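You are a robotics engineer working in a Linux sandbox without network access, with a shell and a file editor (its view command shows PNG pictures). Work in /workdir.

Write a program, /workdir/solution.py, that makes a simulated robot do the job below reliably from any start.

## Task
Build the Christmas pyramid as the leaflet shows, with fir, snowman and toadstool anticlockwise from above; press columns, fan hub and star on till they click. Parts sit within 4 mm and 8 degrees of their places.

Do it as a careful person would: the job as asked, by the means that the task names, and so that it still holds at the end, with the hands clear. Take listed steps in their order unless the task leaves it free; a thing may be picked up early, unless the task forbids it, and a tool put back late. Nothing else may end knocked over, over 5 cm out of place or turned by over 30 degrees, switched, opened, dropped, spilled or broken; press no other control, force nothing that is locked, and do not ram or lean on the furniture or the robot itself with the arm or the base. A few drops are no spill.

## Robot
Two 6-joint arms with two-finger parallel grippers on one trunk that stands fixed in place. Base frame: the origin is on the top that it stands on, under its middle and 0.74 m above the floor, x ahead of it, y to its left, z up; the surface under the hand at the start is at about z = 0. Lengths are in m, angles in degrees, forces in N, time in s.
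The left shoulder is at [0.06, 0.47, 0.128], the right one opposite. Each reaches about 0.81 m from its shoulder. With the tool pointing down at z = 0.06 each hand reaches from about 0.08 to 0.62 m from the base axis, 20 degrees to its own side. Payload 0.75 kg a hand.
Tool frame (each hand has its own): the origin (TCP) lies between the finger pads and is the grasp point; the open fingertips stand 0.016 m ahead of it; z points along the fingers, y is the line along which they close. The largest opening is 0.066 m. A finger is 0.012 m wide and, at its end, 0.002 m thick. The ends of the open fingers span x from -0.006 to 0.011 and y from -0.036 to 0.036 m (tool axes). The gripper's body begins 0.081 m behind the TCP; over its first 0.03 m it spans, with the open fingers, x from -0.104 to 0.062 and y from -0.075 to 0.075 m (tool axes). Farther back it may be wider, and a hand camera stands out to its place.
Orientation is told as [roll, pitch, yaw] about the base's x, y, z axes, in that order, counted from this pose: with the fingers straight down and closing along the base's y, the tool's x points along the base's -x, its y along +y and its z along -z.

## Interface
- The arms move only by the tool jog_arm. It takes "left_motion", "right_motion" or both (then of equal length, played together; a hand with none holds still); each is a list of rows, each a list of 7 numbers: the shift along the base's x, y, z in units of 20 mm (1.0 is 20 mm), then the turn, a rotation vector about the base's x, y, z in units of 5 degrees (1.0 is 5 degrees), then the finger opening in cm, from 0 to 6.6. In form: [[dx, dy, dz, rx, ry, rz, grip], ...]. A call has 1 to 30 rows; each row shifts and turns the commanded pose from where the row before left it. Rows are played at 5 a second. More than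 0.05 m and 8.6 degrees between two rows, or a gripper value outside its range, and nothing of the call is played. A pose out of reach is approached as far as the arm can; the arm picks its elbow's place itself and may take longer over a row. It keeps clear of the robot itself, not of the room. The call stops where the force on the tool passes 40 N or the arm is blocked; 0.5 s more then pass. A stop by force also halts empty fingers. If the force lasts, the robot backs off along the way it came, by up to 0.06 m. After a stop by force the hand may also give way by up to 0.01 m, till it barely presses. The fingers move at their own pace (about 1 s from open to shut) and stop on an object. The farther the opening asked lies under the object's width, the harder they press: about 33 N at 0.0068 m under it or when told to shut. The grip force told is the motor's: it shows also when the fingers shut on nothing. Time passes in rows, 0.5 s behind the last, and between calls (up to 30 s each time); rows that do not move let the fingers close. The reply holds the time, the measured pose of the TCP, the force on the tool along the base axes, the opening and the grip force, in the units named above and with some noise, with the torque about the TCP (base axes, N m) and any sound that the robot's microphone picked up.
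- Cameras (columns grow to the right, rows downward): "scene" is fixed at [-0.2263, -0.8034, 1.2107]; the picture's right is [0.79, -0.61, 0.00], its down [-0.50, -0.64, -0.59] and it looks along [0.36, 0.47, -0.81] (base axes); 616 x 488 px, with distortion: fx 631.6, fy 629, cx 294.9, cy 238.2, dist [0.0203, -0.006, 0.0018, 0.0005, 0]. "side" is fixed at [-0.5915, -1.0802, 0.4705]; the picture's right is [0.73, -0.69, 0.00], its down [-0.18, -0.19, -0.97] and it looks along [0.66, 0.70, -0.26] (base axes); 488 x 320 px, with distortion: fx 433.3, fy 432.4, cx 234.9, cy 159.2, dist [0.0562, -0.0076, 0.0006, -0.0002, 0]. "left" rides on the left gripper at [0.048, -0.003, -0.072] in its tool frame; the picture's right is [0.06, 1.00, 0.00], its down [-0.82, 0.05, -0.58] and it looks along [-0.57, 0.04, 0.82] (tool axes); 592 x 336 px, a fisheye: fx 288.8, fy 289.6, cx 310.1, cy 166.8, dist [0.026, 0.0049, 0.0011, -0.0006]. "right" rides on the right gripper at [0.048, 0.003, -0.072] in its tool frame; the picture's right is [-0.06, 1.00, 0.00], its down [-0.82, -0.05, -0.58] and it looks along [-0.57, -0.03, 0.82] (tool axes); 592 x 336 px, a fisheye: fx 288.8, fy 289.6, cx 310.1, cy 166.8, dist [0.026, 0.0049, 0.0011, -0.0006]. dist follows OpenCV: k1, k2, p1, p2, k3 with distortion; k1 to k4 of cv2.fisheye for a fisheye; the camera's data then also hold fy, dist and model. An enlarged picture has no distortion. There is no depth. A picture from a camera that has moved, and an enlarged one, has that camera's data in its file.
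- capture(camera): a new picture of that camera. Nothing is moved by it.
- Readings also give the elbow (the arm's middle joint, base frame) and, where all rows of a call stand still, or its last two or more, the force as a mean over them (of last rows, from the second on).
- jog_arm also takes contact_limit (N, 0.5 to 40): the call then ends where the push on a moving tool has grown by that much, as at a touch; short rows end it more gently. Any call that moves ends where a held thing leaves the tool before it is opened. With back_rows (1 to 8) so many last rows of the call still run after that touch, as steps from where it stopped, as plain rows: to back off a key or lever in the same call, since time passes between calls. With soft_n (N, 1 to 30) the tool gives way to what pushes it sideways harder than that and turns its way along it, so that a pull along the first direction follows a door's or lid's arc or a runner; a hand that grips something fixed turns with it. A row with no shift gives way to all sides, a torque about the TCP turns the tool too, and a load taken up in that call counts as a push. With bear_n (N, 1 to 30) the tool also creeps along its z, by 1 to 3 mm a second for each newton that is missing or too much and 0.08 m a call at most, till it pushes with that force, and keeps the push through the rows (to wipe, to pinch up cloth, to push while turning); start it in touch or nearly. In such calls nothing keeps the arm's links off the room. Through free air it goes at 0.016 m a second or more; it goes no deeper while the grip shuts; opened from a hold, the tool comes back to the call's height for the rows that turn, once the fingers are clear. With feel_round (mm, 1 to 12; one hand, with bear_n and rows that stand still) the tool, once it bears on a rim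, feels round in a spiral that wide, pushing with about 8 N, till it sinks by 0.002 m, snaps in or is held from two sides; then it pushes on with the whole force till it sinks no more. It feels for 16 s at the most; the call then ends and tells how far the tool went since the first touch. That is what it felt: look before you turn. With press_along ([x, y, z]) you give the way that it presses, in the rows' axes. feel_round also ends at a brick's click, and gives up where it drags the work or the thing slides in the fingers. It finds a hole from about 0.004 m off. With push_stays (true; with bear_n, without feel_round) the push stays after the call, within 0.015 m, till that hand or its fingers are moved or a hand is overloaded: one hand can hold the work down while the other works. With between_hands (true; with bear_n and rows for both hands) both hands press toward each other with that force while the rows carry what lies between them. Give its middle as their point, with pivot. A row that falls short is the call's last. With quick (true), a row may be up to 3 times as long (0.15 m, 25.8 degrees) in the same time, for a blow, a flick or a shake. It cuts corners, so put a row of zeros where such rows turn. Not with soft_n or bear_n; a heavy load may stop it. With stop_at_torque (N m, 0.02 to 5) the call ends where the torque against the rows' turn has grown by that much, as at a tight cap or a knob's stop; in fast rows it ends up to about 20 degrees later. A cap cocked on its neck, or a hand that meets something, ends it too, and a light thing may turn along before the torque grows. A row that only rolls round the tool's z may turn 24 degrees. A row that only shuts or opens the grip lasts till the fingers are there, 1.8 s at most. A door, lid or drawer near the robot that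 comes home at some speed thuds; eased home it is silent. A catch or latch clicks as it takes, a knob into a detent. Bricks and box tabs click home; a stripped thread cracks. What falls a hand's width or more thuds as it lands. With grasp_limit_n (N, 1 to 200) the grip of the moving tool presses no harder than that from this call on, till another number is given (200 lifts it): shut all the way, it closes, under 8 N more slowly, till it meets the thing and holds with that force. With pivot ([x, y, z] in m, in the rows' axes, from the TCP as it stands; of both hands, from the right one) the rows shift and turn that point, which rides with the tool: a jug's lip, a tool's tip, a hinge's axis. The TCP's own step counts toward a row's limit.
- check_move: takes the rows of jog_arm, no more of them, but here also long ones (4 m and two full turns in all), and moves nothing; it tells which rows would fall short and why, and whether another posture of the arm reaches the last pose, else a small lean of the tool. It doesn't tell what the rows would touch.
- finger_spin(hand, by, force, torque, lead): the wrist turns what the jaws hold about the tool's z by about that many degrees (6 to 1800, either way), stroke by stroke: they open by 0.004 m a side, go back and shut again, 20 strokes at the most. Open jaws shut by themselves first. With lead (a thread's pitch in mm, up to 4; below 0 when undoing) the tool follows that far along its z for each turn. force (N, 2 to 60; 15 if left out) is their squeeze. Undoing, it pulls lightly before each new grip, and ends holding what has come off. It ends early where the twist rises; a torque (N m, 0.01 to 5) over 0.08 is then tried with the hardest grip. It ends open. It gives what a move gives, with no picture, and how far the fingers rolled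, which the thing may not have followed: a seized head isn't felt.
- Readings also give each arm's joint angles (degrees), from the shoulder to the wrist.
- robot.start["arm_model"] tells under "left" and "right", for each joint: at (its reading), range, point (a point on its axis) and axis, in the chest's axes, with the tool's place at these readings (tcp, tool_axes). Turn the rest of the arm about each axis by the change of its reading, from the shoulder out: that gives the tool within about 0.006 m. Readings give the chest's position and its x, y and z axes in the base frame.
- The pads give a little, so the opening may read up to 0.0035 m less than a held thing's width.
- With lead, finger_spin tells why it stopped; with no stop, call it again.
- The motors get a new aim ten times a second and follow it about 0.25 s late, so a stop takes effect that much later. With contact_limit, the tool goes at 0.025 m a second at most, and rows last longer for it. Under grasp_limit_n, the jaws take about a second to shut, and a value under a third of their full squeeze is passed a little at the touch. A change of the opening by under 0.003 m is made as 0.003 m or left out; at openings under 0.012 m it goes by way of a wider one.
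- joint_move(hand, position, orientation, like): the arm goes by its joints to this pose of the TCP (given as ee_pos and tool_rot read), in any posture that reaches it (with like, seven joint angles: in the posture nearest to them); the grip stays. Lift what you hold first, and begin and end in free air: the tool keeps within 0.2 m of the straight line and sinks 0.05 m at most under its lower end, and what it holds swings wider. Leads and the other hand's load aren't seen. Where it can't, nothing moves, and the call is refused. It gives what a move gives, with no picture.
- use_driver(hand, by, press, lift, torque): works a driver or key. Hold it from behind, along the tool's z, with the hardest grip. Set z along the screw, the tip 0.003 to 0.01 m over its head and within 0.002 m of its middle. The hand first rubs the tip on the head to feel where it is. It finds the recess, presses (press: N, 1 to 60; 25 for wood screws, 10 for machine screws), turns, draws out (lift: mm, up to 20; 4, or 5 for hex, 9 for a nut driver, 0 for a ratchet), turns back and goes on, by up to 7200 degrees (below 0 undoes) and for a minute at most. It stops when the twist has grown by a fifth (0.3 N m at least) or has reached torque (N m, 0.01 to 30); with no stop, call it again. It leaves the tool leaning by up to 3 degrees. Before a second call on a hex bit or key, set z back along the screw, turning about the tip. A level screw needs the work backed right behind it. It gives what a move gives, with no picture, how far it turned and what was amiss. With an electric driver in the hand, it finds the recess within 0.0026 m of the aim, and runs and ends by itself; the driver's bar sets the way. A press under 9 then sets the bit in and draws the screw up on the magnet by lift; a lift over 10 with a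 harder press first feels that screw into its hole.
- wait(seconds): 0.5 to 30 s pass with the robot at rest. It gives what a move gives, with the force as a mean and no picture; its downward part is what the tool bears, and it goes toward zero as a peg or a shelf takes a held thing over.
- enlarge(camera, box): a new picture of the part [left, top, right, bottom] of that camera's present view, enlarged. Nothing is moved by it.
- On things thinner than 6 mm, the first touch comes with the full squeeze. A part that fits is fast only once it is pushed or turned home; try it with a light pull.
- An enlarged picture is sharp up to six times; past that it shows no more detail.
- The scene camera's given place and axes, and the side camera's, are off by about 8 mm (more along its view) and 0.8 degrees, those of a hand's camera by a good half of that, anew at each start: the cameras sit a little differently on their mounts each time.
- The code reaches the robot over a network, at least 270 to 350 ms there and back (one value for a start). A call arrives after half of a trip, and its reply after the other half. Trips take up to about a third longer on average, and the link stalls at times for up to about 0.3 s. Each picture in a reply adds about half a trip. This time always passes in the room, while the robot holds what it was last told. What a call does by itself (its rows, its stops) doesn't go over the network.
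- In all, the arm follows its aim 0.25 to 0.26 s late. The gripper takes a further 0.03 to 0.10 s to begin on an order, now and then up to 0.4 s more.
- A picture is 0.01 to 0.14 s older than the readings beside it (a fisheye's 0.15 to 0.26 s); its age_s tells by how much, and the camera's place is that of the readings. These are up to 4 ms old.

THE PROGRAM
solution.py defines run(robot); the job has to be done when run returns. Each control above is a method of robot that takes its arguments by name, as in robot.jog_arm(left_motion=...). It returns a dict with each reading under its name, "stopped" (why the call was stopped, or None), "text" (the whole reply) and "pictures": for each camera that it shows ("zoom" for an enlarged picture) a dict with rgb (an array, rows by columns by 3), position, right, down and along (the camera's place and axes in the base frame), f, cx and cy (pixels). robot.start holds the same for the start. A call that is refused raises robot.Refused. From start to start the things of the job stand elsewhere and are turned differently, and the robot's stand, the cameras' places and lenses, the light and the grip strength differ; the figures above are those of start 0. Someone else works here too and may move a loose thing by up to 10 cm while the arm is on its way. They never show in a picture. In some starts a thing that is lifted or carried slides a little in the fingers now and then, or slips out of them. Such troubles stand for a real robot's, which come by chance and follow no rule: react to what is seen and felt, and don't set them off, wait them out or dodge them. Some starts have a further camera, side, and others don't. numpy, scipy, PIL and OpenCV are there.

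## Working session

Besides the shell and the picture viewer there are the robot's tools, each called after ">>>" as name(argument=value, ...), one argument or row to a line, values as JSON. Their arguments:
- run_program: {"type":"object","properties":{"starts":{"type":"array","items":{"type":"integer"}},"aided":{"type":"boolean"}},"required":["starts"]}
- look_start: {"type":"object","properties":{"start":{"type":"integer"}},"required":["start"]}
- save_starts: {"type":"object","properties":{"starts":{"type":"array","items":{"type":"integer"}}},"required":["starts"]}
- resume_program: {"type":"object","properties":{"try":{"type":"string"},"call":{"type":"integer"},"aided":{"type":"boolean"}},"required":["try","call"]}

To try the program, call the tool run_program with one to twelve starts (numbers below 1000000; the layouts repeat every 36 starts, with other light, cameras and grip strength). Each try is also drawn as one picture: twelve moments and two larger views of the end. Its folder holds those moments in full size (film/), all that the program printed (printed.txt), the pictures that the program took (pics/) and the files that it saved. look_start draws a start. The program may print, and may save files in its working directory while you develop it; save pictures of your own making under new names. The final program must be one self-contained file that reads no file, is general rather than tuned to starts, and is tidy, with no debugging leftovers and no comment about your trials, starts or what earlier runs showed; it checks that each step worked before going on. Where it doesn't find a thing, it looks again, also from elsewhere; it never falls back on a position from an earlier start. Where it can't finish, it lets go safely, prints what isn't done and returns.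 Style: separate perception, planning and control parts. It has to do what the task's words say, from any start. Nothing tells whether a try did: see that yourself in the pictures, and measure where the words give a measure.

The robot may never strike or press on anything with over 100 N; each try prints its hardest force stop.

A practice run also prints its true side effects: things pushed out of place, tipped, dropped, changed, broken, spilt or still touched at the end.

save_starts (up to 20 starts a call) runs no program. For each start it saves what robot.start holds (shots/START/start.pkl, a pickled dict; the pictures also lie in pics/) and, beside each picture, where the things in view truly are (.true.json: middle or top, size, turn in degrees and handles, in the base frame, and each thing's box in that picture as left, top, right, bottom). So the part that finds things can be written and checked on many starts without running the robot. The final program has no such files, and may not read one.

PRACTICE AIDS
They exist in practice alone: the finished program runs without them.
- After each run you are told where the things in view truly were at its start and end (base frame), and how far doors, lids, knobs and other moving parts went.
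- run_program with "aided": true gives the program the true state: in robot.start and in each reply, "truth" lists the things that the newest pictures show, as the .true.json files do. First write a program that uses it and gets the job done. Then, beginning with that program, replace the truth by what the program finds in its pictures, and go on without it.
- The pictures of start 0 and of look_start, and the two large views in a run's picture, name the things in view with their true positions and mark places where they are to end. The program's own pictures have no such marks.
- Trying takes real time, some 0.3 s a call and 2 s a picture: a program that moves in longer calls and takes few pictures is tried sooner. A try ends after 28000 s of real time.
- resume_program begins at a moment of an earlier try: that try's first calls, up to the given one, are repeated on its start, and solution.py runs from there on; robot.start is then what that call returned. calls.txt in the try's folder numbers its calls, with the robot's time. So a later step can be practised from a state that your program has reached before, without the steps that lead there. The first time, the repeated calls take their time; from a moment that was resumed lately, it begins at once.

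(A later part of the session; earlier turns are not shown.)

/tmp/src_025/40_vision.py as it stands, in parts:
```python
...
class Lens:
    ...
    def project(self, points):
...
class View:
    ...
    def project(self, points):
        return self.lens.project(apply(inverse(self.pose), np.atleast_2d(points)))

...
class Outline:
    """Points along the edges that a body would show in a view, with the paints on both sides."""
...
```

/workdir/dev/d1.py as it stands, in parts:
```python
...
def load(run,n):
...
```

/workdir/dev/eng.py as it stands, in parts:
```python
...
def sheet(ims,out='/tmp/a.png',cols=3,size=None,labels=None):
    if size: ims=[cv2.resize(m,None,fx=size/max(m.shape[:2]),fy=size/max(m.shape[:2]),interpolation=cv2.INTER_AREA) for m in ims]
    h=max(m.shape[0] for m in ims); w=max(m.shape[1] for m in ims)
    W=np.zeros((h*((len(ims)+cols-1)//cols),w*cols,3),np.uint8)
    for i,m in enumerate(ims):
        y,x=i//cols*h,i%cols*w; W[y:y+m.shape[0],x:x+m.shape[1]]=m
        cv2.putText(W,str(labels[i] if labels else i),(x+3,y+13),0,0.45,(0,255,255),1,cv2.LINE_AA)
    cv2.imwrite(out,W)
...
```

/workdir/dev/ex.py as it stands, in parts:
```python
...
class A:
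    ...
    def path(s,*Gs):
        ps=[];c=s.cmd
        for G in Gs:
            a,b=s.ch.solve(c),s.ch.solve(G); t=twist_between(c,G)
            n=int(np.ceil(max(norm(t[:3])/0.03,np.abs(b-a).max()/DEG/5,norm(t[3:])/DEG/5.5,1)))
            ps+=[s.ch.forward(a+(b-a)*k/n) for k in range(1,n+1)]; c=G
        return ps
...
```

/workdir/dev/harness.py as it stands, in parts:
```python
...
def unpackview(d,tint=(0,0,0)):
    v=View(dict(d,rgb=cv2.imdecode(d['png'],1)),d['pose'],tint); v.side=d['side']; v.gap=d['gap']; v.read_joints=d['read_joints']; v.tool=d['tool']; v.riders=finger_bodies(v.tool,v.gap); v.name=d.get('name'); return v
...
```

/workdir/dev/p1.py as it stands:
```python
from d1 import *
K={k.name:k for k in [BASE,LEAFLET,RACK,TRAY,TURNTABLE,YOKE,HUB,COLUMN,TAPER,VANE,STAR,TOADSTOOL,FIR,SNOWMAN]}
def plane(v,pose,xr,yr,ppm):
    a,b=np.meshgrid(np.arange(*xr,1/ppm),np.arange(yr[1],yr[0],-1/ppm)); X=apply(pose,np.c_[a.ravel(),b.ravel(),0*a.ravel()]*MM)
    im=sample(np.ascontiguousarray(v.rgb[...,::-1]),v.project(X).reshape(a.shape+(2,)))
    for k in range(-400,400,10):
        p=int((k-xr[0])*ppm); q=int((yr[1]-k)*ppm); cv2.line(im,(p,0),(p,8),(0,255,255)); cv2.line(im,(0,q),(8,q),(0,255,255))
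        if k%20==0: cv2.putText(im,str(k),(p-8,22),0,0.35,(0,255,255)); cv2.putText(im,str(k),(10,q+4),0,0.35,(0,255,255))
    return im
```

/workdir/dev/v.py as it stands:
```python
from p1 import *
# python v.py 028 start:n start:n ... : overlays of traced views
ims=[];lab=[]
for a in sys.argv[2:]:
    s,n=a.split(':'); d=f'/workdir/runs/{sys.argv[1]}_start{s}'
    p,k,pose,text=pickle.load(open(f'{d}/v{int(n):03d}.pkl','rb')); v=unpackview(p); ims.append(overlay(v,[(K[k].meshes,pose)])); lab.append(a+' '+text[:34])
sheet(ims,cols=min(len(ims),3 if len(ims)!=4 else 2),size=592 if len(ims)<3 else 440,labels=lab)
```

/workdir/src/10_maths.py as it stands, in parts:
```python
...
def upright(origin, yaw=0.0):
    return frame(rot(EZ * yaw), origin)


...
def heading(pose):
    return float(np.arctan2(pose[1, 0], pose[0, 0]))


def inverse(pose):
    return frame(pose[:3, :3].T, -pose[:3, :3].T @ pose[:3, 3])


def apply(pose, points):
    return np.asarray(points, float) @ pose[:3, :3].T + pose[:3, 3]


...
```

View /tmp/a.png

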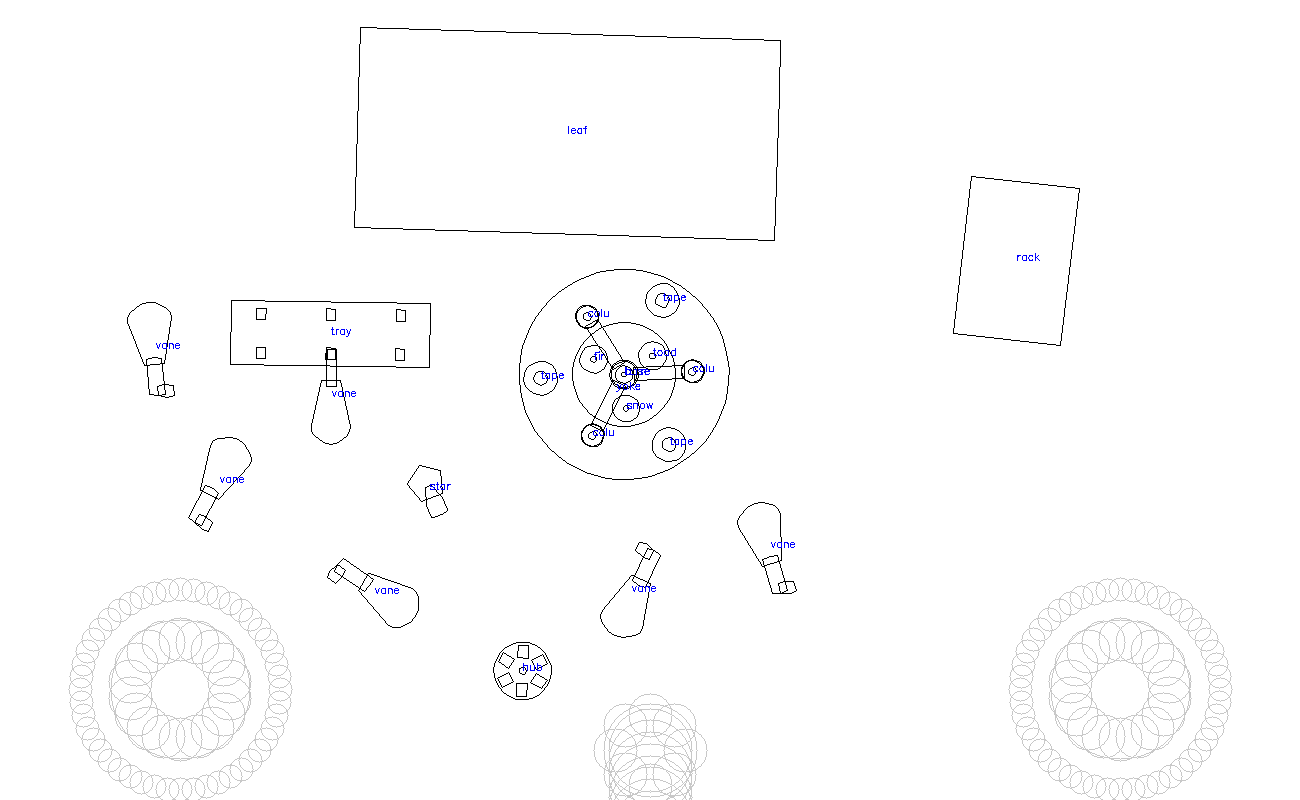

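```bash
cd /workdir; for s in 7 10; do grep -B42 "!! the vane does not" runs/028_start$s/trace.txt | grep -v "gap \|whole q\|pad miss\|checkpoint" | cut -c1-150; echo; done
```

```text
 1341 confirm hub q0.76 n229 [-0.3  0.1  0.   0.   0.  -0.4] [117]
 1346 land [-1.  -0.7 -0.9] j[-0.1  0.2 -0.2 -0.   0.2  0. ]
 1350 land [ 0.8 -0.3  0.7] j[-0.  -0.1  0.1  0.2 -0.3  0.2]
 1352 sink to 11.5: at 17.2 off [ 0.5 -1.3] F[-0.7, 1.7, 2.1] 
 1354  bear: at 17.3 F[0.1, -1.4, 4.4] 
 1356 see vane q0.73 n360 [-0.4  0.3  0.3 -0.1  0.5 -0.2] [118]
 1356 spin hub q0.00 n0 -> [(6, 0.0), (0, 0.0)]
 1356 confirm hub q0.78 n241 [-0.3  0.2  0.1  0.   0.   0. ] [119]
 1361 land [-0.5 -0.5 -0.3] j[-0.1 -0.   0.1  0.  -0.1  0.1]
 1364 sink to 11.5: at 16.1 off [-0.3 -1. ] F[2.8, -4.7, 5.8] 
 1366  bear: at 16.0 F[1.6, -2.4, 5.6] 
 1368 see vane q0.73 n358 [-0.2  0.3  0.2 -0.   0.4 -0. ] [120]
 1368 spin hub q0.00 n0 -> [(6, 0.6), (0, 0.0)]
 1368 confirm hub q0.76 n234 [-0.4  0.3  0.1  0.   0.  -0.2] [121]
 1373 land [ 0.1 -1.3 -0.2] j[-0.1  0.2 -0.2  0.  -0.   0.1]
 1376 land [-0.  -0.5 -0.3] j[ 0.  -0.   0.1 -0.1 -0.3 -0. ]
 1379 sink to 11.5: at 17.6 off [ 0.5 -2.5] F[-1.1, 1.4, 3.1] 
 1381  bear: at 17.3 F[-4.0, 4.3, 1.0] 
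 1383 see vane q0.73 n357 [ 0.1 -0.2 -0.1 -0.1 -0.2 -0. ] [122]
 1383 spin hub q0.00 n0 -> [(6, 0.0), (0, 0.0)]
 1383 confirm hub q0.79 n236 [-0.3  0.3  0.1  0.   0.  -0.2] [123]
 1388 land [-0.8 -0.9 -0.1] j[-0.2  0.1 -0.2  0.1  0.1  0. ]
 1391 land [ 0.7 -0.1 -0.3] j[ 0.1 -0.   0.1 -0.  -0.2  0. ]
 1394 sink to 11.5: at 17.7 off [ 2.3 -0.8] F[-0.3, 0.3, 3.2] 
 1396  bear: at 17.9 F[2.6, -4.3, 4.7] 
 1398 see vane q0.69 n360 [-0.3  0.3  0.3 -0.1  0.5 -0.1] [124]
 1398 spin hub q0.00 n0 -> [(6, 0.0), (0, 0.0)]
 1398 confirm hub q0.77 n229 [-0.3  0.3  0.2  0.   0.   0. ] [125]
 1403 land [ 0.7 -0.5 -0.2] j[-0.   0.1 -0.   0.1 -0.2  0.1]
 1407 land [-1.9  1.1 -0.8] j[-0.  -0.2  0.5 -0.2 -0.   0.2]
 1410 land [ 0.2  0.3 -0.1] j[ 0.1  0.1 -0.2 -0.1  0.2  0.3]
 1413 sink to 11.5: at 16.7 off [0.1 1.7] F[-2.5, 4.5, 0.5] 
 1414  bear: at 16.4 F[-1.8, 2.9, 1.8] 
 1417 !! the vane does not go into its place | 'time_s: 1417.0\nleft_ee_pos: [0.3262, 0.028, 0.2255]\nleft_tool_rot: [3.8, -20.6, -61.4]\nleft_ft_forc

 1137 see vane q0.74 n413 [-0.9  2.4  0.9  0.1  0.4 -0.2] [97]
 1137 confirm hub q0.77 n216 [ 0.4  1.   0.4 -0.   0.  -0.2] [98]
 1142 land [-1.1 -0.7  0.4] j[-0.2 -0.  -0.   0.1 -0.  -0.1]
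 1146 land [ 0.7  1.1 -0.7] j[ 0.1  0.   0.1  0.1  0.1 -0. ]
 1150 land [-0.4 -0.1  0.3] j[-0.   0.  -0.1 -0.1  0.1 -0. ]
 1152 sink to 11.5: at 15.7 off [ 1.8 -1.3] F[3.5, -5.2, 3.6] 
 1154  bear: at 15.4 F[0.8, -0.1, 3.0] 
 1156 see vane q0.78 n413 [-0.3  0.2  0.3 -0.1  0.5 -0.2] [99]
 1156 confirm hub q0.76 n211 [ 0.3  1.1  0.5 -0.   0.   0.3] [100]
 1161 land [-0.1 -0.3  1.4] j[-0.2 -0.1 -0.   0.3 -0.  -0.2]
 1164 sink to 11.5: at 16.1 off [ 0.3 -1.4] F[0.0, -0.5, 2.8] 
 1165  bear: at 16.0 F[1.4, -0.1, 3.4] 
 1168 see vane q0.80 n394 [-0.1  0.1  0.1 -0.1  0.3 -0. ] [101]
 1168 confirm hub q0.74 n207 [ 0.3  1.   0.3 -0.   0.   0.3] [102]
 1172 land [-1.   0.9  0.7] j[-0.  -0.3  0.2  0.   0.   0. ]
 1176 land [ 0.9 -1.5  1.2] j[ 0.1  0.1 -0.3 -0.2 -0.1  0. ]
 1180 land [ 0.9 -0.1  0. ] j[ 0.1 -0.   0.1  0.  -0.2  0.2]
 1182 sink to 11.5: at 16.7 off [ 0.5 -3.4] F[2.7, -4.6, 4.9] 
 1184  bear: at 16.7 F[0.5, 0.7, 4.5] 
 1187 see vane q0.77 n411 [-0.  0.  0. -0.  0. -0.] [103]
 1187 confirm hub q0.76 n219 [ 0.2  0.9  0.3 -0.   0.   0.2] [104]
 1191 land [0.2 0.3 1.5] j[ 0.  -0.2  0.  -0.  -0.   0.2]
 1194 sink to 11.5: at 16.8 off [ 1.9 -1.4] F[0.4, -1.6, 4.0] 
 1196  bear: at 17.3 F[2.1, -4.4, 6.0] 
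 1198 see vane q0.79 n408 [-0.  0.  0. -0. -0. -0.] [105]
 1198 confirm hub q0.77 n216 [ 0.3  1.   0.4 -0.   0.   0.2] [106]
 1202 land [ 0.6 -0.7  0.8] j[ 0.1 -0.2  0.2 -0.1 -0.5  0.3]
 1206 land [-0.2  1.2  0.6] j[ 0.  -0.1 -0.   0.1  0.3 -0.2]
 1211 land [-0.1 -0.  -0.2] j[ 0.   0.  -0.  -0.   0.1 -0. ]
 1213 sink to 11.5: at 15.8 off [ 0.2 -0.3] F[-1.9, 2.9, 2.2] 
 1215  bear: at 15.8 F[-0.3, 0.3, 3.3] 
 1218 !! the vane does not go into its place | 'time_s: 1217.5\nleft_ee_pos: [0.3161, 0.0469, 0.2312]\nleft_tool_rot: [-1.8, -21.1, -57.0]\nleft_ft_fo
--
 1452 confirm hub q0.64 n224 [ 0.6  0.8  0.2 -0.  -0.  -0.8] [130]
 1456 land [0.1 0.4 1.1] j[ 0.1 -0.2  0.2 -0.2 -0.1  0.2]
 1458 sink to 11.5: at 16.3 off [ 0.3 -0.5] F[1.7, -1.4, 1.6] 
 1460  bear: at 16.0 F[-1.6, 2.2, -0.8] 
 1463 see vane q0.85 n386 [0.  0.1 0.1 0.2 0.2 0.1] [131]
 1463 confirm hub q0.65 n232 [ 0.8  0.7  0.5 -0.   0.   1. ] [132]
 1467 land [ 1.3 -0.7  1. ] j[ 0.2 -0.  -0.1 -0.2 -0.2  0.2]
 1471 land [-1.8 -0.2 -0.7] j[-0.1 -0.4  0.9 -0.1 -0.5  0.1]
 1475 land [-0.4  2.1  0.8] j[ 0.  -0.1 -0.   0.1  0.5  0.1]
 1478 land [ 1.8  0.1 -1.6] j[ 0.2  0.1  0.1  0.  -0.3  0.1]
 1482 land [-0.6  0.  -0.2] j[-0.  -0.   0.  -0.1  0.1 -0. ]
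 1485 sink to 11.5: at 15.2 off [0.6 0.3] F[4.1, -5.2, 3.3] 
 1486  bear: at 15.0 F[4.6, -7.4, 3.6] 
 1489 see vane q0.84 n386 [-0.   0.   0.  -0.   0.1  0. ] [133]
 1489 confirm hub q0.66 n223 [ 0.7  0.7  0.2 -0.  -0.  -0.7] [134]
 1494 land [ 1.2 -0.7 -0.1] j[ 0.2 -0.1  0.2 -0.2 -0.4  0.3]
 1497 land [-0.8  0.7 -0.5] j[-0.  -0.2  0.3  0.  -0.   0. ]
 1501 land [1.2 0.9 0.6] j[ 0.1  0.1 -0.2  0.1  0.2 -0.2]
 1504 land [ 0.2 -0.5  0.4] j[ 0.   0.1 -0.2 -0.1  0.   0.1]
 1507 sink to 11.5: at 16.9 off [-0.4 -2.5] F[7.6, -9.5, 9.5] 
 1509  bear: at 17.0 F[2.8, -2.8, 1.6] 
 1511 see vane q0.82 n386 [-0.  -0.   0.  -0.1  0.1  0. ] [135]
 1511 confirm hub q0.66 n233 [ 0.8  0.7  0.3 -0.   0.  -0.9] [136]
 1516 land [-0.6  0.4  0.7] j[ 0.1  0.  -0.1 -0.2  0.3 -0. ]
 1518 sink to 11.5: at 15.4 off [ 2.1 -0.4] F[3.3, -3.6, 3.3] 
 1520  bear: at 15.4 F[2.9, -2.6, 1.9] 
 1523 see vane q0.85 n372 [-0.   0.  -0.   0.2 -0.  -0. ] [137]
 1523 confirm hub q0.69 n229 [ 0.7  0.7  0.3 -0.   0.  -0.2] [138]
 1528 land [ 1.1  0.1 -0.4] j[ 0.2  0.   0.  -0.2 -0.1  0.1]
 1531 land [1.3 1.3 0.2] j[ 0.1 -0.2  0.3  0.1 -0.2  0.1]
 1535 land [-0.8 -0.2  0.4] j[-0.1  0.1 -0.3  0.   0.3 -0.1]
 1537 sink to 11.5: at 15.2 off [-0.1  0.6] F[7.5, -8.3, 8.5] 
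 1539  bear: at 15.3 F[5.6, -5.1, 4.4] 
 1542 !! the vane does not go into its place | 'time_s: 1541.5\nleft_ee_pos: [0.3452, 0.045, 0.2323]\nleft_tool_rot: [0.5, -10.0, -119.3]\nleft_ft_for
```

```bash
cd /workdir/dev; timeout 100 python3 v.py 028 7:118 7:119 10:101 10:102 10:133 10:134; grep "== vane\|!!\|== turn\|occupant vane" ../runs/028_start10/trace.txt | cut -c1-120 | tail -22;  grep "== vane\|!!\|== turn\|occupant vane" ../runs/028_start7/trace.txt | cut -c1-120 | tail -8
```

```text
  192 == turntable r tilt20v pt[0.0, 0.0, 80.0] c0.1 e69  at [ 255.2 -240.8   -0.4]
  422 == vane r tilt20v pt[10.0, 0.0, 8.0] c1.2 e109 stop at [193.1  83.   15.8]
  460 == vane l tilt35v pt[42.0, 0.0, 6.0] c3.5 e128 stop at [364.2 249.4  15.7]
 1049 == vane r tilt20v pt[10.0, 0.0, 8.0] c0.5 e70  at [ 202.9 -241.9   15.8]
 1102 occupant vane q0.90 n257 [ 0.1 -0.1  0.8  2.1 -0.5 -0. ] [94]
 1102 == vane l tilt20v pt[10.0, 0.0, 8.0] c0.6 e83  at [392.7 474.2  15.8]
 1218 !! the vane does not go into its place | 'time_s: 1217.5\nleft_ee_pos: [0.3161, 0.0469, 0.2312]\nleft_tool_rot: [-
 1304 occupant vane q0.07 n796 [-0.3 -1.1 -1.   4.  -2.6 -0.8] [109]
 1304 occupant vane q0.02 n690 [-0.2 -0.1 -1.  -0.4 -1.   1. ] [110]
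 1304 occupant vane q0.10 n614 [-0.1 -1.6  0.1  1.4 -2.8  0. ] [111]
 1304 occupant vane q0.08 n737 [ 0.9 -0.3 -0.3  0.2  7.8  3. ] [112]
 1304 occupant vane q0.08 n634 [-0.5 -0.1 -2.3 -3.   2.3 -5. ] [113]
 1304 occupant vane q0.68 n874 [ 0.8 -0.8  1.4  1.6 -0.1  0.1] [114]
 1357 == vane l tilt20v pt[10.0, 0.0, 8.0] c0.7 e65  at [236.1 240.6  15.8]
 1418 occupant vane q0.89 n277 [-0.1  0.4  0.6 -0.4 -1.  -0.8] [126]
 1418 == vane l tilt10v pt[10.0, 0.0, 8.0] c1.8 e57  at [260.6 296.9  15.8]
 1542 !! the vane does not go into its place | 'time_s: 1541.5\nleft_ee_pos: [0.3452, 0.045, 0.2323]\nleft_tool_rot: [0.
 1309 == vane l tilt20v pt[10.0, 0.0, 8.0] c1.0 e75  at [190.3 188.3  15.8]
 1417 !! the vane does not go into its place | 'time_s: 1417.0\nleft_ee_pos: [0.3262, 0.028, 0.2255]\nleft_tool_rot: [3.
 1504 occupant vane q0.07 n675 [-0.3  0.  -0.9 -2.1  0.4 -1.1] [128]
 1504 occupant vane q0.08 n889 [ 0.8 -0.5  1.9  0.3  5.  -0.3] [129]
 1504 occupant vane q0.10 n751 [-0.4 -0.5  1.1  2.3 -0.6  0.2] [130]
 1504 occupant vane q0.04 n594 [-0.1  0.1 -0.8 -2.1 -0.9 -1.3] [131]
 1504 occupant vane q0.04 n675 [ 0.3 -0.8 -2.   4.6  3.2  1. ] [132]
 1504 occupant vane q0.06 n594 [ 0.2 -0.2 -1.  -0.1 -1.  -4.8] [133]
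```

View /tmp/a.png

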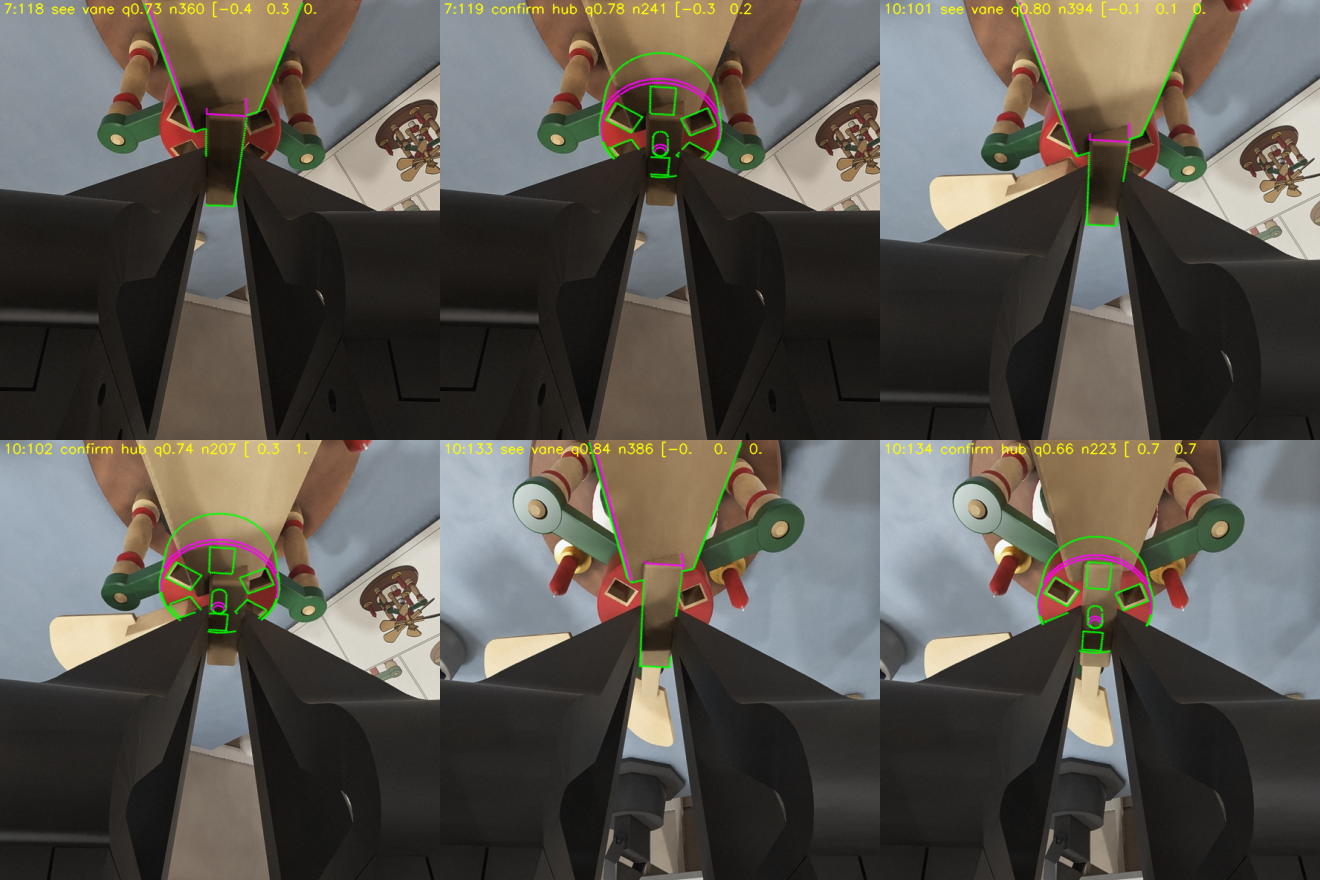

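```bash
cd /workdir/dev; cat > l3.py <<'E'
from p1 import *
import re
np.set_printoptions(precision=1,suppress=True,linewidth=190,sign=' ')
num=lambda s:np.array([float(x) for x in re.findall(r'-?\d+\.?\d*',s)])
rows=[]
for d in sorted(glob.glob('/workdir/runs/02[0-9]_start*')):
    if not os.path.exists(d+'/trace.txt'): continue
    blocks=open(d+'/trace.txt').read().split('== ')[1:]
    for b in blocks:
        L=b.split('\n')
        if not L[0].startswith('vane') or 'stop' in L[0]: continue
        att=[]; lastsee=None; picked=None
        for l in L[1:]:
            if '!!' in l or 'checkpoint' in l: break
            if 'see vane' in l: lastsee=int(re.findall(r'\[(\d+)\]$',l)[0])
            if 'pad miss' in l: picked=lastsee
            if 'confirm hub' in l and lastsee: att.append(dict(see=lastsee,hub=int(re.findall(r'\[(\d+)\]$',l)[0]),sinks=[],land=None)); lastsee=None
            if 'land' in l and att: att[-1]['land']=num(l.split('land')[1])[:3]
            if 'sink to' in l and att: att[-1]['sinks'].append(num(l.split('sink to')[1])[:4])
        if not att or not att[0]['sinks']: continue
        p,_,pose,_=pickle.load(open(f'{d}/v{att[0]["see"]:03d}.pkl','rb')); p0,_,pose0,_=pickle.load(open(f'{d}/v{picked:03d}.pkl','rb'))
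        h=inverse(p['tool'])@pose; h0=inverse(p0['tool'])@pose0
        tip=apply(inverse(h0)@h,EZ*-.016)-EZ*-.016; rv=Rotation.from_matrix((inverse(h0)@h)[:3,:3]).as_rotvec()/DEG
        eye=apply(inverse(pose),p['pose'][:3,3]); look=np.arctan2(eye[0],eye[2])/DEG
        R=upright((0,0,0),heading(pose))[:2,:2]
        ok=len(att[-1]['sinks'])==3
        s=' '.join(f"{(a['land'][:2]@R).round(1)}" for a in att if a['land'] is not None)
        fin=(att[-1]['sinks'][1][2:]+att[-1]['sinks'][2][2:])/2@R if ok else None
        rows.append((look,f"{d[-11:]} {L[0][5:28]} eye{look:4.0f} tipshift{tip*1e3} r{rv} n{len(att)} fin {fin} | {s}"))
for r in sorted(rows): print(r[1])
E
timeout 200 python3 l3.py
```

```text
/028_start0 l tilt40v pt[15.0, 0.0, eye -62 tipshift[-0.5 -0.7 -0.2] r[ 0.1  0.6 -2.2] n1 fin [ 0.1 -0.2] | [-0.6 -0.4]
/024_start0 l tilt40v pt[15.0, 0.0, eye -60 tipshift[-0.1  0.6 -0.3] r[ 0.3 -0.5  0.1] n1 fin [ 0.2  0.6] | [-0.  -0.8]
/028_start6 l tilt40v pt[15.0, 0.0, eye -56 tipshift[-0.1  0.2  0.1] r[-0.  -0.1  0.1] n1 fin [ 0.4 -0.4] | [ 0.1 -0.4]
028_start17 l tilt30v pt[15.0, 0.0, eye -54 tipshift[-2.   1.7  1.9] r[ 0.6  3.  -1.1] n1 fin [-0.4  0.3] | [ 0.5 -0.5]
/028_start0 l tilt30v pt[15.0, 0.0, eye -50 tipshift[-0.3  0.8  0.1] r[ 0.2  0.8 -1.7] n1 fin [ 1.   0.1] | [-0.3  0.3]
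/025_start0 l tilt30v pt[15.0, 0.0, eye -49 tipshift[-0.3 -1.4  0.1] r[-0.5  0.3 -1.2] n2 fin [-0.   0.4] | [ 0.4 -0.1] [ 0.8 -0.5]
/028_start3 l tilt30v pt[15.0, 0.0, eye -48 tipshift[ 1.3  0.5 -1.5] r[-0.6 -1.7  0.1] n1 fin [ 0.4  0.4] | [ 0.1 -0.3]
/028_start4 l tilt30v pt[15.0, 0.0, eye -48 tipshift[ 0.2  1.1  0.4] r[ 0.4  0.1 -0.1] n1 fin [-0.1  0.3] | [ 0.1 -0.1]
/028_start6 l tilt30v pt[10.0, 0.0, eye -47 tipshift[ 0.5 -0.5 -0.7] r[-0.3 -0.3  0.2] n1 fin [-0.1  0.3] | [-0.6  0.1]
/028_start6 r tilt10v pt[10.0, 0.0, eye  38 tipshift[ 1.   0.2  0.9] r[-1.9 -0.6  0.2] n1 fin [-0.5 -0.1] | [ 0.2  0. ]
/028_start6 r tilt10v pt[10.0, 0.0, eye  38 tipshift[ 1.   1.8  1.2] r[-0.  -1.8  0.2] n1 fin [ 0.   0.9] | [ 0.   0.3]
028_start10 l tilt10v pt[10.0, 0.0, eye  39 tipshift[ 0.2 -2.2  0.3] r[ 0.1  1.2 -0.8] n5 fin None | [ 0.4  0.1] [-0.3  0.5] [-0.3 -0.4] [ 0.1  0.7] [-0.6  0.6]
/028_start4 l tilt10v pt[10.0, 0.0, eye  40 tipshift[ 1.9  0.3  0.5] r[ 1.3 -1.7 -0.6] n1 fin [-0.6  0.3] | [-0.2  0.4]
028_start17 l tilt20v pt[10.0, 0.0, eye  46 tipshift[ 0.5  0.5  0.6] r[ 0.6  2.7 -1.1] n1 fin None | [-0.3  0.5]
/028_start7 l tilt20v pt[10.0, 0.0, eye  46 tipshift[ 2.   0.3  1.1] r[ 1.5 -0.9 -0.4] n5 fin None | [-0.7 -0.5] [-0.2  0.7] [-0.4  0.3] [-0.5 -0.5] [ 0.2 -0.3]
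/028_start5 l tilt20v pt[10.0, 0.0, eye  48 tipshift[ 0.7 -0.3  0.2] r[-0.8  0.   0. ] n1 fin [ 0.  -0.3] | [-0.2 -0.5]
/028_start3 l tilt20v pt[10.0, 0.0, eye  48 tipshift[ 1.4  0.5  0.6] r[ 0.9 -0.5 -0.2] n2 fin [-0.4  0.2] | [-0.4 -0.1] [ 0.5  0.5]
/028_start0 l tilt20v pt[10.0, 0.0, eye  48 tipshift[ 0.9 -1.1  0.4] r[-3.  -0.1  0. ] n5 fin [ 1.5  0.1] | [-0.5 -0.2] [-0.4 -0.7] [ 0.8  1.2] [ 0.2  0.4] [-0.  -0.4]
/028_start3 l tilt20v pt[10.0, 0.0, eye  48 tipshift[ 0.8  1.   0.6] r[ 1.3 -0.7 -0.4] n5 fin [ 1.4  1.2] | [ 0.1 -0.3] [-0.3 -0.7] [ 0.7  0.2] [ 0.2 -0.9] [ 0.3  0.1]
028_start10 l tilt20v pt[10.0, 0.0, eye  49 tipshift[ 1.4 -1.2  0.8] r[ 0.1 -0.2 -0.2] n5 fin None | [ 0.1  0.4] [-0.2  0.2] [-0.5 -0.7] [ 0.2 -0.3] [ 0.1  0.1]
028_start10 l tilt20v pt[10.0, 0.0, eye  49 tipshift[ 1.1 -1.8  0.5] r[-0.7 -0.1 -0.2] n2 fin [-0.3  0.9] | [-0.3  0.4] [-0.  -0.6]
/024_start0 l tilt20v pt[10.0, 0.0, eye  49 tipshift[ 0.7  2.3 -0.1] r[ 2.6 -2.1 -1.3] n1 fin [ 0.6 -0.5] | [-0.2 -0.7]
028_start17 l tilt20v pt[10.0, 0.0, eye  50 tipshift[ 1.   1.2  0.9] r[-0.6 -0.5 -0.7] n1 fin [-0.6  0.8] | [ 0.7 -0.3]
/028_start0 l tilt20v pt[10.0, 0.0, eye  50 tipshift[-0.5 -0.2 -1. ] r[-0.5 -1.2 -0.7] n1 fin [-0.6 -0. ] | [-0.4  0.5]
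/025_start0 l tilt20v pt[10.0, 0.0, eye  50 tipshift[-0.7  1.2 -0.5] r[-0.5 -1.8 -0.4] n1 fin [-0.6 -0.5] | [-0.2  0.4]
028_start17 l tilt20v pt[10.0, 0.0, eye  50 tipshift[ 0.1 -0.1 -0.8] r[ 1.5 -1.5 -1.4] n1 fin [-0.2  0.2] | [-0.8 -0.1]
028_start10 r tilt20v pt[10.0, 0.0, eye  50 tipshift[ 0.1  0.6  0.6] r[-1.   0.3  0. ] n1 fin [-1.3 -0.3] | [-0.   0.3]
/028_start6 l tilt30v pt[10.0, 0.0, eye  56 tipshift[ 2.2 -0.2 -0. ] r[-1.3 -1.3  0.3] n1 fin [-0.2 -0. ] | [ 0.4  0.6]
/028_start4 l tilt30v pt[10.0, 0.0, eye  57 tipshift[ 0.3  0.5  0.4] r[-1.1 -0.4  0. ] n1 fin [-0.2 -0.7] | [ 0.   0.2]
/028_start6 l tilt30v pt[10.0, 0.0, eye  57 tipshift[-0.5 -0.1 -0.6] r[-2.2 -0.6  0.6] n5 fin [ 0.6 -0.1] | [-0.1  0.7] [-0.  -0.5] [ 0.3  0.6] [-0.3 -0.1] [-0.1  0.6]
/024_start0 l tilt40v pt[10.0, 0.0, eye  66 tipshift[-0.6 -0.1 -0.8] r[-0.8 -0.8 -0.2] n1 fin [-0.5 -0.3] | [-0.4  0.7]
/028_start0 l tilt40v pt[10.0, 0.0, eye  67 tipshift[ 0.1 -1.8 -0.8] r[-1.6 -0.9 -0.7] n1 fin [-0.  -1.4] | [-0.2 -0.6]
```

```bash
cd /workdir/dev; cat ../src/40_vision.py | sed -n 95,254p; cat eng.py p1.py | cut -c1-240
```

```text
    def cast(self, pixels, bodies):
        """Distance, paint, normal and body number of what each pixel would show."""
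        rays = self.rays(pixels)
        depth = np.full(len(rays), 9.0)
        paint = np.full(len(rays), TABLE)
        normal = np.zeros((len(rays), 3))
        owner = np.full(len(rays), -1)
        for number, (meshes, pose) in enumerate(bodies):
            eye, beams = apply(inverse(pose), self.eye), rays @ pose[:3, :3]
            for mesh in meshes:
                hit, distance, face = mesh.cast(eye, beams)
                nearer = distance < depth[hit]
                hit, face = hit[nearer], face[nearer]
                depth[hit], paint[hit], owner[hit] = distance[nearer], mesh.paint[face], number
                normal[hit] = mesh.normals[face] @ pose[:3, :3].T
        return depth, paint, normal, owner


class Outline:
    """Points along the edges that a body would show in a view, with the paints on both sides."""

    def __init__(self, view, meshes, pose, scenery=(), most=450):
        eye = apply(inverse(pose), view.eye)
        ends = np.vstack([mesh.verts[mesh.visible_edges(eye)] for mesh in meshes])
        tips = view.project(apply(pose, ends.reshape(-1, 3))).reshape(-1, 2, 2)
        span = np.clip(tips, -30, view.lens.size + 30)
        length = np.linalg.norm(tips[:, 1] - tips[:, 0], axis=1)
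        length *= np.all(np.abs(span[:, 1] - span[:, 0]) + (span[:, 0] == tips[:, 0]) > 0, 1)
        total = np.cumsum(np.minimum(length, 900))
        spacing = max(2.5, total[-1] / most / 1.5)
        marks = np.arange(spacing / 2, total[-1], spacing)
        edge = np.searchsorted(total, marks)
        share = ((total[edge] - marks) / np.minimum(length[edge], 900))[:, None]
        points = ends[edge, 0] * share + ends[edge, 1] * (1 - share)
        world = apply(pose, points)
        pixels = view.project(world)
        along = unit(view.project(apply(pose, points + 1e-4 * unit(ends[edge, 1] - ends[edge, 0]))) - pixels)
        across = np.c_[-along[:, 1], along[:, 0]]
        bodies = [(meshes, pose)] + list(scenery) + view.riders
        probes = np.vstack([pixels, pixels - 1.6 * across, pixels + 1.6 * across])
        depth, paint, normal, owner = (np.stack(np.split(x, 3)) for x in view.cast(probes, bodies))
        keep = view.lens.shows(pixels, 3) & (depth[0] > np.linalg.norm(world - view.eye, axis=1) - 0.6 * MM)
        keep &= (owner[1] == 0) | (owner[2] == 0)
        self.step = np.abs(depth[1] - depth[2]) > 3 * MM + 8 / view.scale(pose[:3, 3])
        keep &= (paint[1] != paint[2]) | self.step | (np.sum(normal[1] * normal[2], 1) < 0.8)
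        self.view, self.step, self.source = view, self.step[keep], (edge[keep], share[keep])
        self.points, self.pixels, self.across = points[keep], pixels[keep], across[keep]
        self.paint, self.own = paint[1:, keep], owner[1:, keep] == 0
        self.plain = self.paint[0] != self.paint[1]

    def __len__(self):
        return len(self.points)

    def _suits(self, pixels, side):
        """Likeness of the pixels (one row a point) to the paint expected on that side."""
        x, y = np.moveaxis(np.clip(np.rint(pixels), 0, self.view.lens.size - 1).astype(int), -1, 0)
        value = LIKENESS[self.paint[side][:, None], self.view.shade[y, x]]
        floor = np.where(self.own[side], 0.04, 0.2)[:, None]
        return floor + (1 - floor) * value

    def find_edges(self, reach):
        """Offsets and merits of the likeliest picture edges on the normal of each point."""
        offsets = np.arange(-reach - 2, reach + 3.0)
        line = self.pixels[:, None] + self.across[:, None] * offsets[:, None]
        along = np.c_[self.across[:, 1], -self.across[:, 0]][:, None]
        tone = sum(sample(self.view.tone, line + k * along) for k in (-1.3, 0, 1.3)) / 3000
        weights = np.where(self.plain[:, None], [1.0, 1.0, 0.6], [0.3, 0.3, 1.0])[:, None]
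        slope = np.linalg.norm((tone[:, 2:] - tone[:, :-2]) * weights, axis=2)
        before, here, after = slope[:, :-2], slope[:, 1:-1], slope[:, 2:]
        peak = (here >= before) & (here > after)
        place = offsets[2:-2] + 0.5 * (after - before) / np.maximum(2 * here - before - after, 1e-6) * peak
        spots = self.pixels[:, None] + self.across[:, None] * place[..., None]
        merit = peak * here ** 2 / (here ** 2 + 0.07 ** 2) * self.view.lens.shows(spots, 2)
        merit *= self._suits(spots - 2.5 * self.across[:, None], 0) * self._suits(spots + 2.5 * self.across[:, None], 1)
        best = np.argsort(-merit, 1)[:, :8]
        return np.take_along_axis(place, best, 1), np.take_along_axis(merit, best, 1)

    def best_shift(self, reach):
        """The shift in the picture that suits the paints best, and its score."""
        step = max(1.0, reach / 16)
        grid = np.arange(-reach, reach + 0.1, step)
        shifts = np.stack(np.meshgrid(grid, grid), -1).reshape(-1, 2)
        score = np.zeros(len(shifts))
        spots = self.pixels[:, None] + shifts
        for depth in (0.8 * step + 1, 2 * step + 2):
            offset = depth * self.across[:, None]
            score += (self._suits(spots - offset, 0) * self._suits(spots + offset, 1))[self.plain].sum(0)
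        score *= (1 - 0.1 * np.sum(shifts ** 2, 1) / reach ** 2) / (2 * max(self.plain.sum(), 1))
        return shifts[score.argmax()], score.max()

    def misfit(self, pose):
        """Offset of each point along its normal at another pose, and its rate with a twist."""
        world = apply(pose, self.points)
        pixels = self.view.project(world)
        rate = np.stack([np.sum((self.view.project(world + 1e-5 * axis) - pixels) * self.across, 1)
                         for axis in np.eye(3)], 1) / 1e-5
        return np.sum((pixels - self.pixels) * self.across, 1), np.c_[rate, np.cross(world - pose[:3, 3], rate)]


def spread(shift, tilt, spin=None, rise=None):
    """Information matrix of a pose that is known within these limits (m, degrees)."""
    sigma = [shift, shift, shift if rise is None else rise, tilt * DEG, tilt * DEG,
             (tilt if spin is None else spin) * DEG]
    return np.diag(1 / np.square(sigma))


def spread_about(pose, pivot, shifts, turns):
    """The same for limits that hold along and about the axes of another frame."""
    axes = pivot[:3, :3].T
    rates = np.block([[axes, -axes @ skew(pivot[:3, 3] - pose[:3, 3])], [np.zeros((3, 3)), axes]])
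    return rates.T @ np.diag(np.r_[shifts, np.multiply(turns, DEG)] ** -2.0) @ rates


Fit = namedtuple("Fit", "pose information quality count")
NO_FIT = Fit(None, np.zeros((6, 6)), 0.0, 0)


def fit_body(views, meshes, guess, prior, scenery=(), reach=3 * MM, start=None, most=450):
    """Refine the pose of a body till its edges lie on those of the pictures."""
    pose = guess if start is None else start
    for sharpen in (1, 0.35, 0):
        tracks = []
        for view in views:
            outline = Outline(view, meshes, pose, scenery, most)
            if len(outline) >= 8:
                scale = view.scale(apply(pose, outline.points.mean(0)))
                width = float(np.clip(sharpen * reach * scale, 3, 60))
                tracks.append((outline, width, 0.7 + 0.07 * MM * scale, *outline.find_edges(int(width) + 2)))
        if not tracks:
            return NO_FIT
        for narrow in (0.6, 0.5, 0.4, 0.3, 0.25, 0.2, 0.2):
            information, pull, hits = np.zeros((6, 6)), np.zeros(6), []
            for outline, width, blur, places, merits in tracks:
                offset, rate = outline.misfit(pose)
                sigma = max(narrow * width, blur)
                errors = places - offset[:, None]
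                votes = merits * np.exp(-0.5 * (errors / sigma) ** 2)
                weight = 1 / (votes.sum(1) + 0.12) / (4 * sigma ** 2)
                information += rate.T @ (rate * (weight * votes.sum(1))[:, None])
                pull += rate.T @ (weight * (votes * errors).sum(1))
                hit = (merits * np.exp(-0.5 * (errors / (1.5 * blur)) ** 2)).max(1)
                hits.append(np.c_[np.minimum(hit / 0.4, 1), np.where(outline.plain, 1, 0.25)])
            pose = nudged(pose, np.linalg.solve(information + prior, pull - prior @ twist_between(guess, pose)))
    hits = np.vstack(hits)
    return Fit(pose, information, float(np.average(hits[:, 0], weights=hits[:, 1])), len(hits))


def slide_to_match(view, meshes, pose, reach, scenery=(), level=False):
    """Shift a pose across the line of sight (or on its level) to where the paints suit best."""
    outline = Outline(view, meshes, pose, scenery, most=160)
    if outline.plain.sum() < 8:
        return pose, 0.0
    middle = apply(pose, outline.points.mean(0))
    shift, score = outline.best_shift(max(3.0, reach * view.scale(middle)))
    pixel = view.project(middle) + shift
    moved = view.on_level(pixel, middle[2]) if level else view.eye + view.rays(pixel) * norm(middle - view.eye)
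    return shifted(pose, moved[0] - middle), score


import glob,os,pickle,time,sys,json
for _f in sorted(glob.glob('/workdir/src/*.py')):
    exec(compile(open(_f).read(),_f,'exec'),globals())
np.set_printoptions(precision=3,suppress=True,linewidth=170)
def overlay(view,bodies,scenery=(),up=1,crop=False):
    im=np.ascontiguousarray(view.rgb[...,::-1]); im=cv2.resize(im,None,fx=up,fy=up,interpolation=cv2.INTER_CUBIC)
    allp=[]
    for i,(m,p) in enumerate(bodies):
        if p is None: continue
        o=Outline(view,m,p,list(scenery)+[b for j,b in enumerate(bodies) if j!=i and b[1] is not None],most=700)
        for u,pl in zip(o.pixels,o.plain):
            cv2.circle(im,tuple(np.rint(((u+.5)*up-.5)*8).astype(int)),6,(0,255,0) if pl else (255,0,255),-1,cv2.LINE_AA,3)
        allp.append(o.pixels)
    if crop and allp and len(np.vstack(allp)):
        a=np.vstack(allp)*up; c=(a.min(0)+a.max(0))/2; w=max(np.ptp(a,axis=0).max()*0.62,40)
        M=np.array([[crop/2/w,0,-(c[0]-w)*crop/2/w],[0,crop/2/w,-(c[1]-w)*crop/2/w]]); im=cv2.warpAffine(im,M,(crop,crop),flags=cv2.INTER_LINEAR)
    return im
def sheet(ims,out='/tmp/a.png',cols=3,size=None,labels=None):
    if size: ims=[cv2.resize(m,None,fx=size/max(m.shape[:2]),fy=size/max(m.shape[:2]),interpolation=cv2.INTER_AREA) for m in ims]
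    h=max(m.shape[0] for m in ims); w=max(m.shape[1] for m in ims)
    W=np.zeros((h*((len(ims)+cols-1)//cols),w*cols,3),np.uint8)
    for i,m in enumerate(ims):
        y,x=i//cols*h,i%cols*w; W[y:y+m.shape[0],x:x+m.shape[1]]=m
        cv2.putText(W,str(labels[i] if labels else i),(x+3,y+13),0,0.45,(0,255,255),1,cv2.LINE_AA)
    cv2.imwrite(out,W)
def loadpic(path):
    p=json.load(open(path[:-4]+'.json')); p['rgb']=cv2.imread(path)[...,::-1].copy(); return p
def scatter(x,y,c=None,xr=None,yr=None,size=(440,330),cr=None):
    x,y=np.array(x),np.array(y); xr=xr or (x.min(),x.max()); yr=yr or (y.min(),y.max()); im=np.full((size[1],size[0],3),255,np.uint8)
    c=np.zeros(len(x)) if c is None else np.array(c,float); cr=cr or (c.min(),c.max()+1e-9)
    cols=cv2.applyColorMap((np.clip((c-cr[0])/(cr[1]-cr[0]),0,1)*255).astype(np.uint8)[:,None],cv2.COLORMAP_JET)[:,0]
    X=lambda v:int(35+(v-xr[0])/(xr[1]-xr[0])*(size[0]-45)); Y=lambda v:int(size[1]-18-(v-yr[0])/(yr[1]-yr[0])*(size[1]-28))
    for v in np.linspace(*xr,6): cv2.line(im,(X(v),0),(X(v),size[1]),(220,)*3); cv2.putText(im,f'{v:.3g}',(X(v)-14,size[1]-3),0,.35,(0,0,0))
    for v in np.linspace(*yr,6): cv2.line(im,(0,Y(v)),(size[0],Y(v)),(220,)*3); cv2.putText(im,f'{v:.3g}',(0,Y(v)+3),0,.35,(0,0,0))
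    for a,b,k in zip(x,y,cols): cv2.circle(im,(X(a),Y(b)),2,tuple(map(int,k)),-1)
    return im
from d1 import *
K={k.name:k for k in [BASE,LEAFLET,RACK,TRAY,TURNTABLE,YOKE,HUB,COLUMN,TAPER,VANE,STAR,TOADSTOOL,FIR,SNOWMAN]}
def plane(v,pose,xr,yr,ppm):
    a,b=np.meshgrid(np.arange(*xr,1/ppm),np.arange(yr[1],yr[0],-1/ppm)); X=apply(pose,np.c_[a.ravel(),b.ravel(),0*a.ravel()]*MM)
    im=sample(np.ascontiguousarray(v.rgb[...,::-1]),v.project(X).reshape(a.shape+(2,)))
    for k in range(-400,400,10):
        p=int((k-xr[0])*ppm); q=int((yr[1]-k)*ppm); cv2.line(im,(p,0),(p,8),(0,255,255)); cv2.line(im,(0,q),(8,q),(0,255,255))
        if k%20==0: cv2.putText(im,str(k),(p-8,22),0,0.35,(0,255,255)); cv2.putText(im,str(k),(10,q+4),0,0.35,(0,255,255))
    return im
```

```bash
cd /workdir/dev; cat > z1.py <<'E'
from p1 import *
ims=[];lab=[]
for a in sys.argv[2:]:
    s,n=a.split(':'); d=f'/workdir/runs/{sys.argv[1]}_start{s}'
    p,k,pose,text=pickle.load(open(f'{d}/v{int(n):03d}.pkl','rb')); v=unpackview(p)
    c=v.project(apply(pose,[[.018,0,.006]] if k=='vane' else [K[k].middle]))[0].astype(int); w=110
    raw=(255*(v.rgb[...,::-1]/255.)**.6).astype(np.uint8); v2=copy.copy(v); v2.rgb=np.ascontiguousarray(raw[...,::-1])
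    M=np.array([[2,0,-(c[0]-w)*2],[0,2,-(c[1]-w)*2.]])
    ims.append(cv2.warpAffine(raw,M,(440,440),flags=cv2.INTER_CUBIC)); lab.append(a)
    im=ims[-1].copy(); o=Outline(v,K[k].meshes,pose,most=250)
    for u,pl in zip(o.pixels,o.plain): cv2.circle(im,tuple(np.rint((M@np.r_[u,1])*8).astype(int)),6,(0,255,0) if pl else (255,0,255),-1,cv2.LINE_AA,3)
    ims.append(im); lab.append(text[:30])
sheet(ims[::2]+ims[1::2],cols=len(ims)//2,labels=lab[::2]+lab[1::2])
E
timeout 100 python3 z1.py 028 7:118 10:101 10:133; grep -n "pad miss" -B3 ../runs/028_start10/trace.txt | grep "see vane" | tail -8
```

```text
323- 1060 see vane q0.83 n293 [-3.1  0.5 -0.3 -0.1  0.1 -0.1] [89]
325- 1064 see vane q0.82 n730 [ 0.2 -0.1 -0.1 -0.1 -0.5  0.6] [90]
344- 1116 see vane q0.84 n274 [-1.5  0.5 -2.6 -0.4 -0.   0.1] [95]
346- 1120 see vane q0.76 n710 [-1.8 -1.3 -0.9 -1.6  1.  -0.2] [96]
422- 1364 see vane q0.80 n277 [ 0.6  0.  -0.8 -0.6  1.1 -0.2] [119]
424- 1368 see vane q0.68 n705 [-0.7  0.7 -0.4  0.1  0.  -0.3] [120]
449- 1430 see vane q0.91 n276 [-0.3  0.5 -1.5 -0.8  0.4  0.1] [127]
451- 1434 see vane q0.78 n683 [-0.9 -0.4 -0.6 -0.5  0.8  0. ] [128]
```

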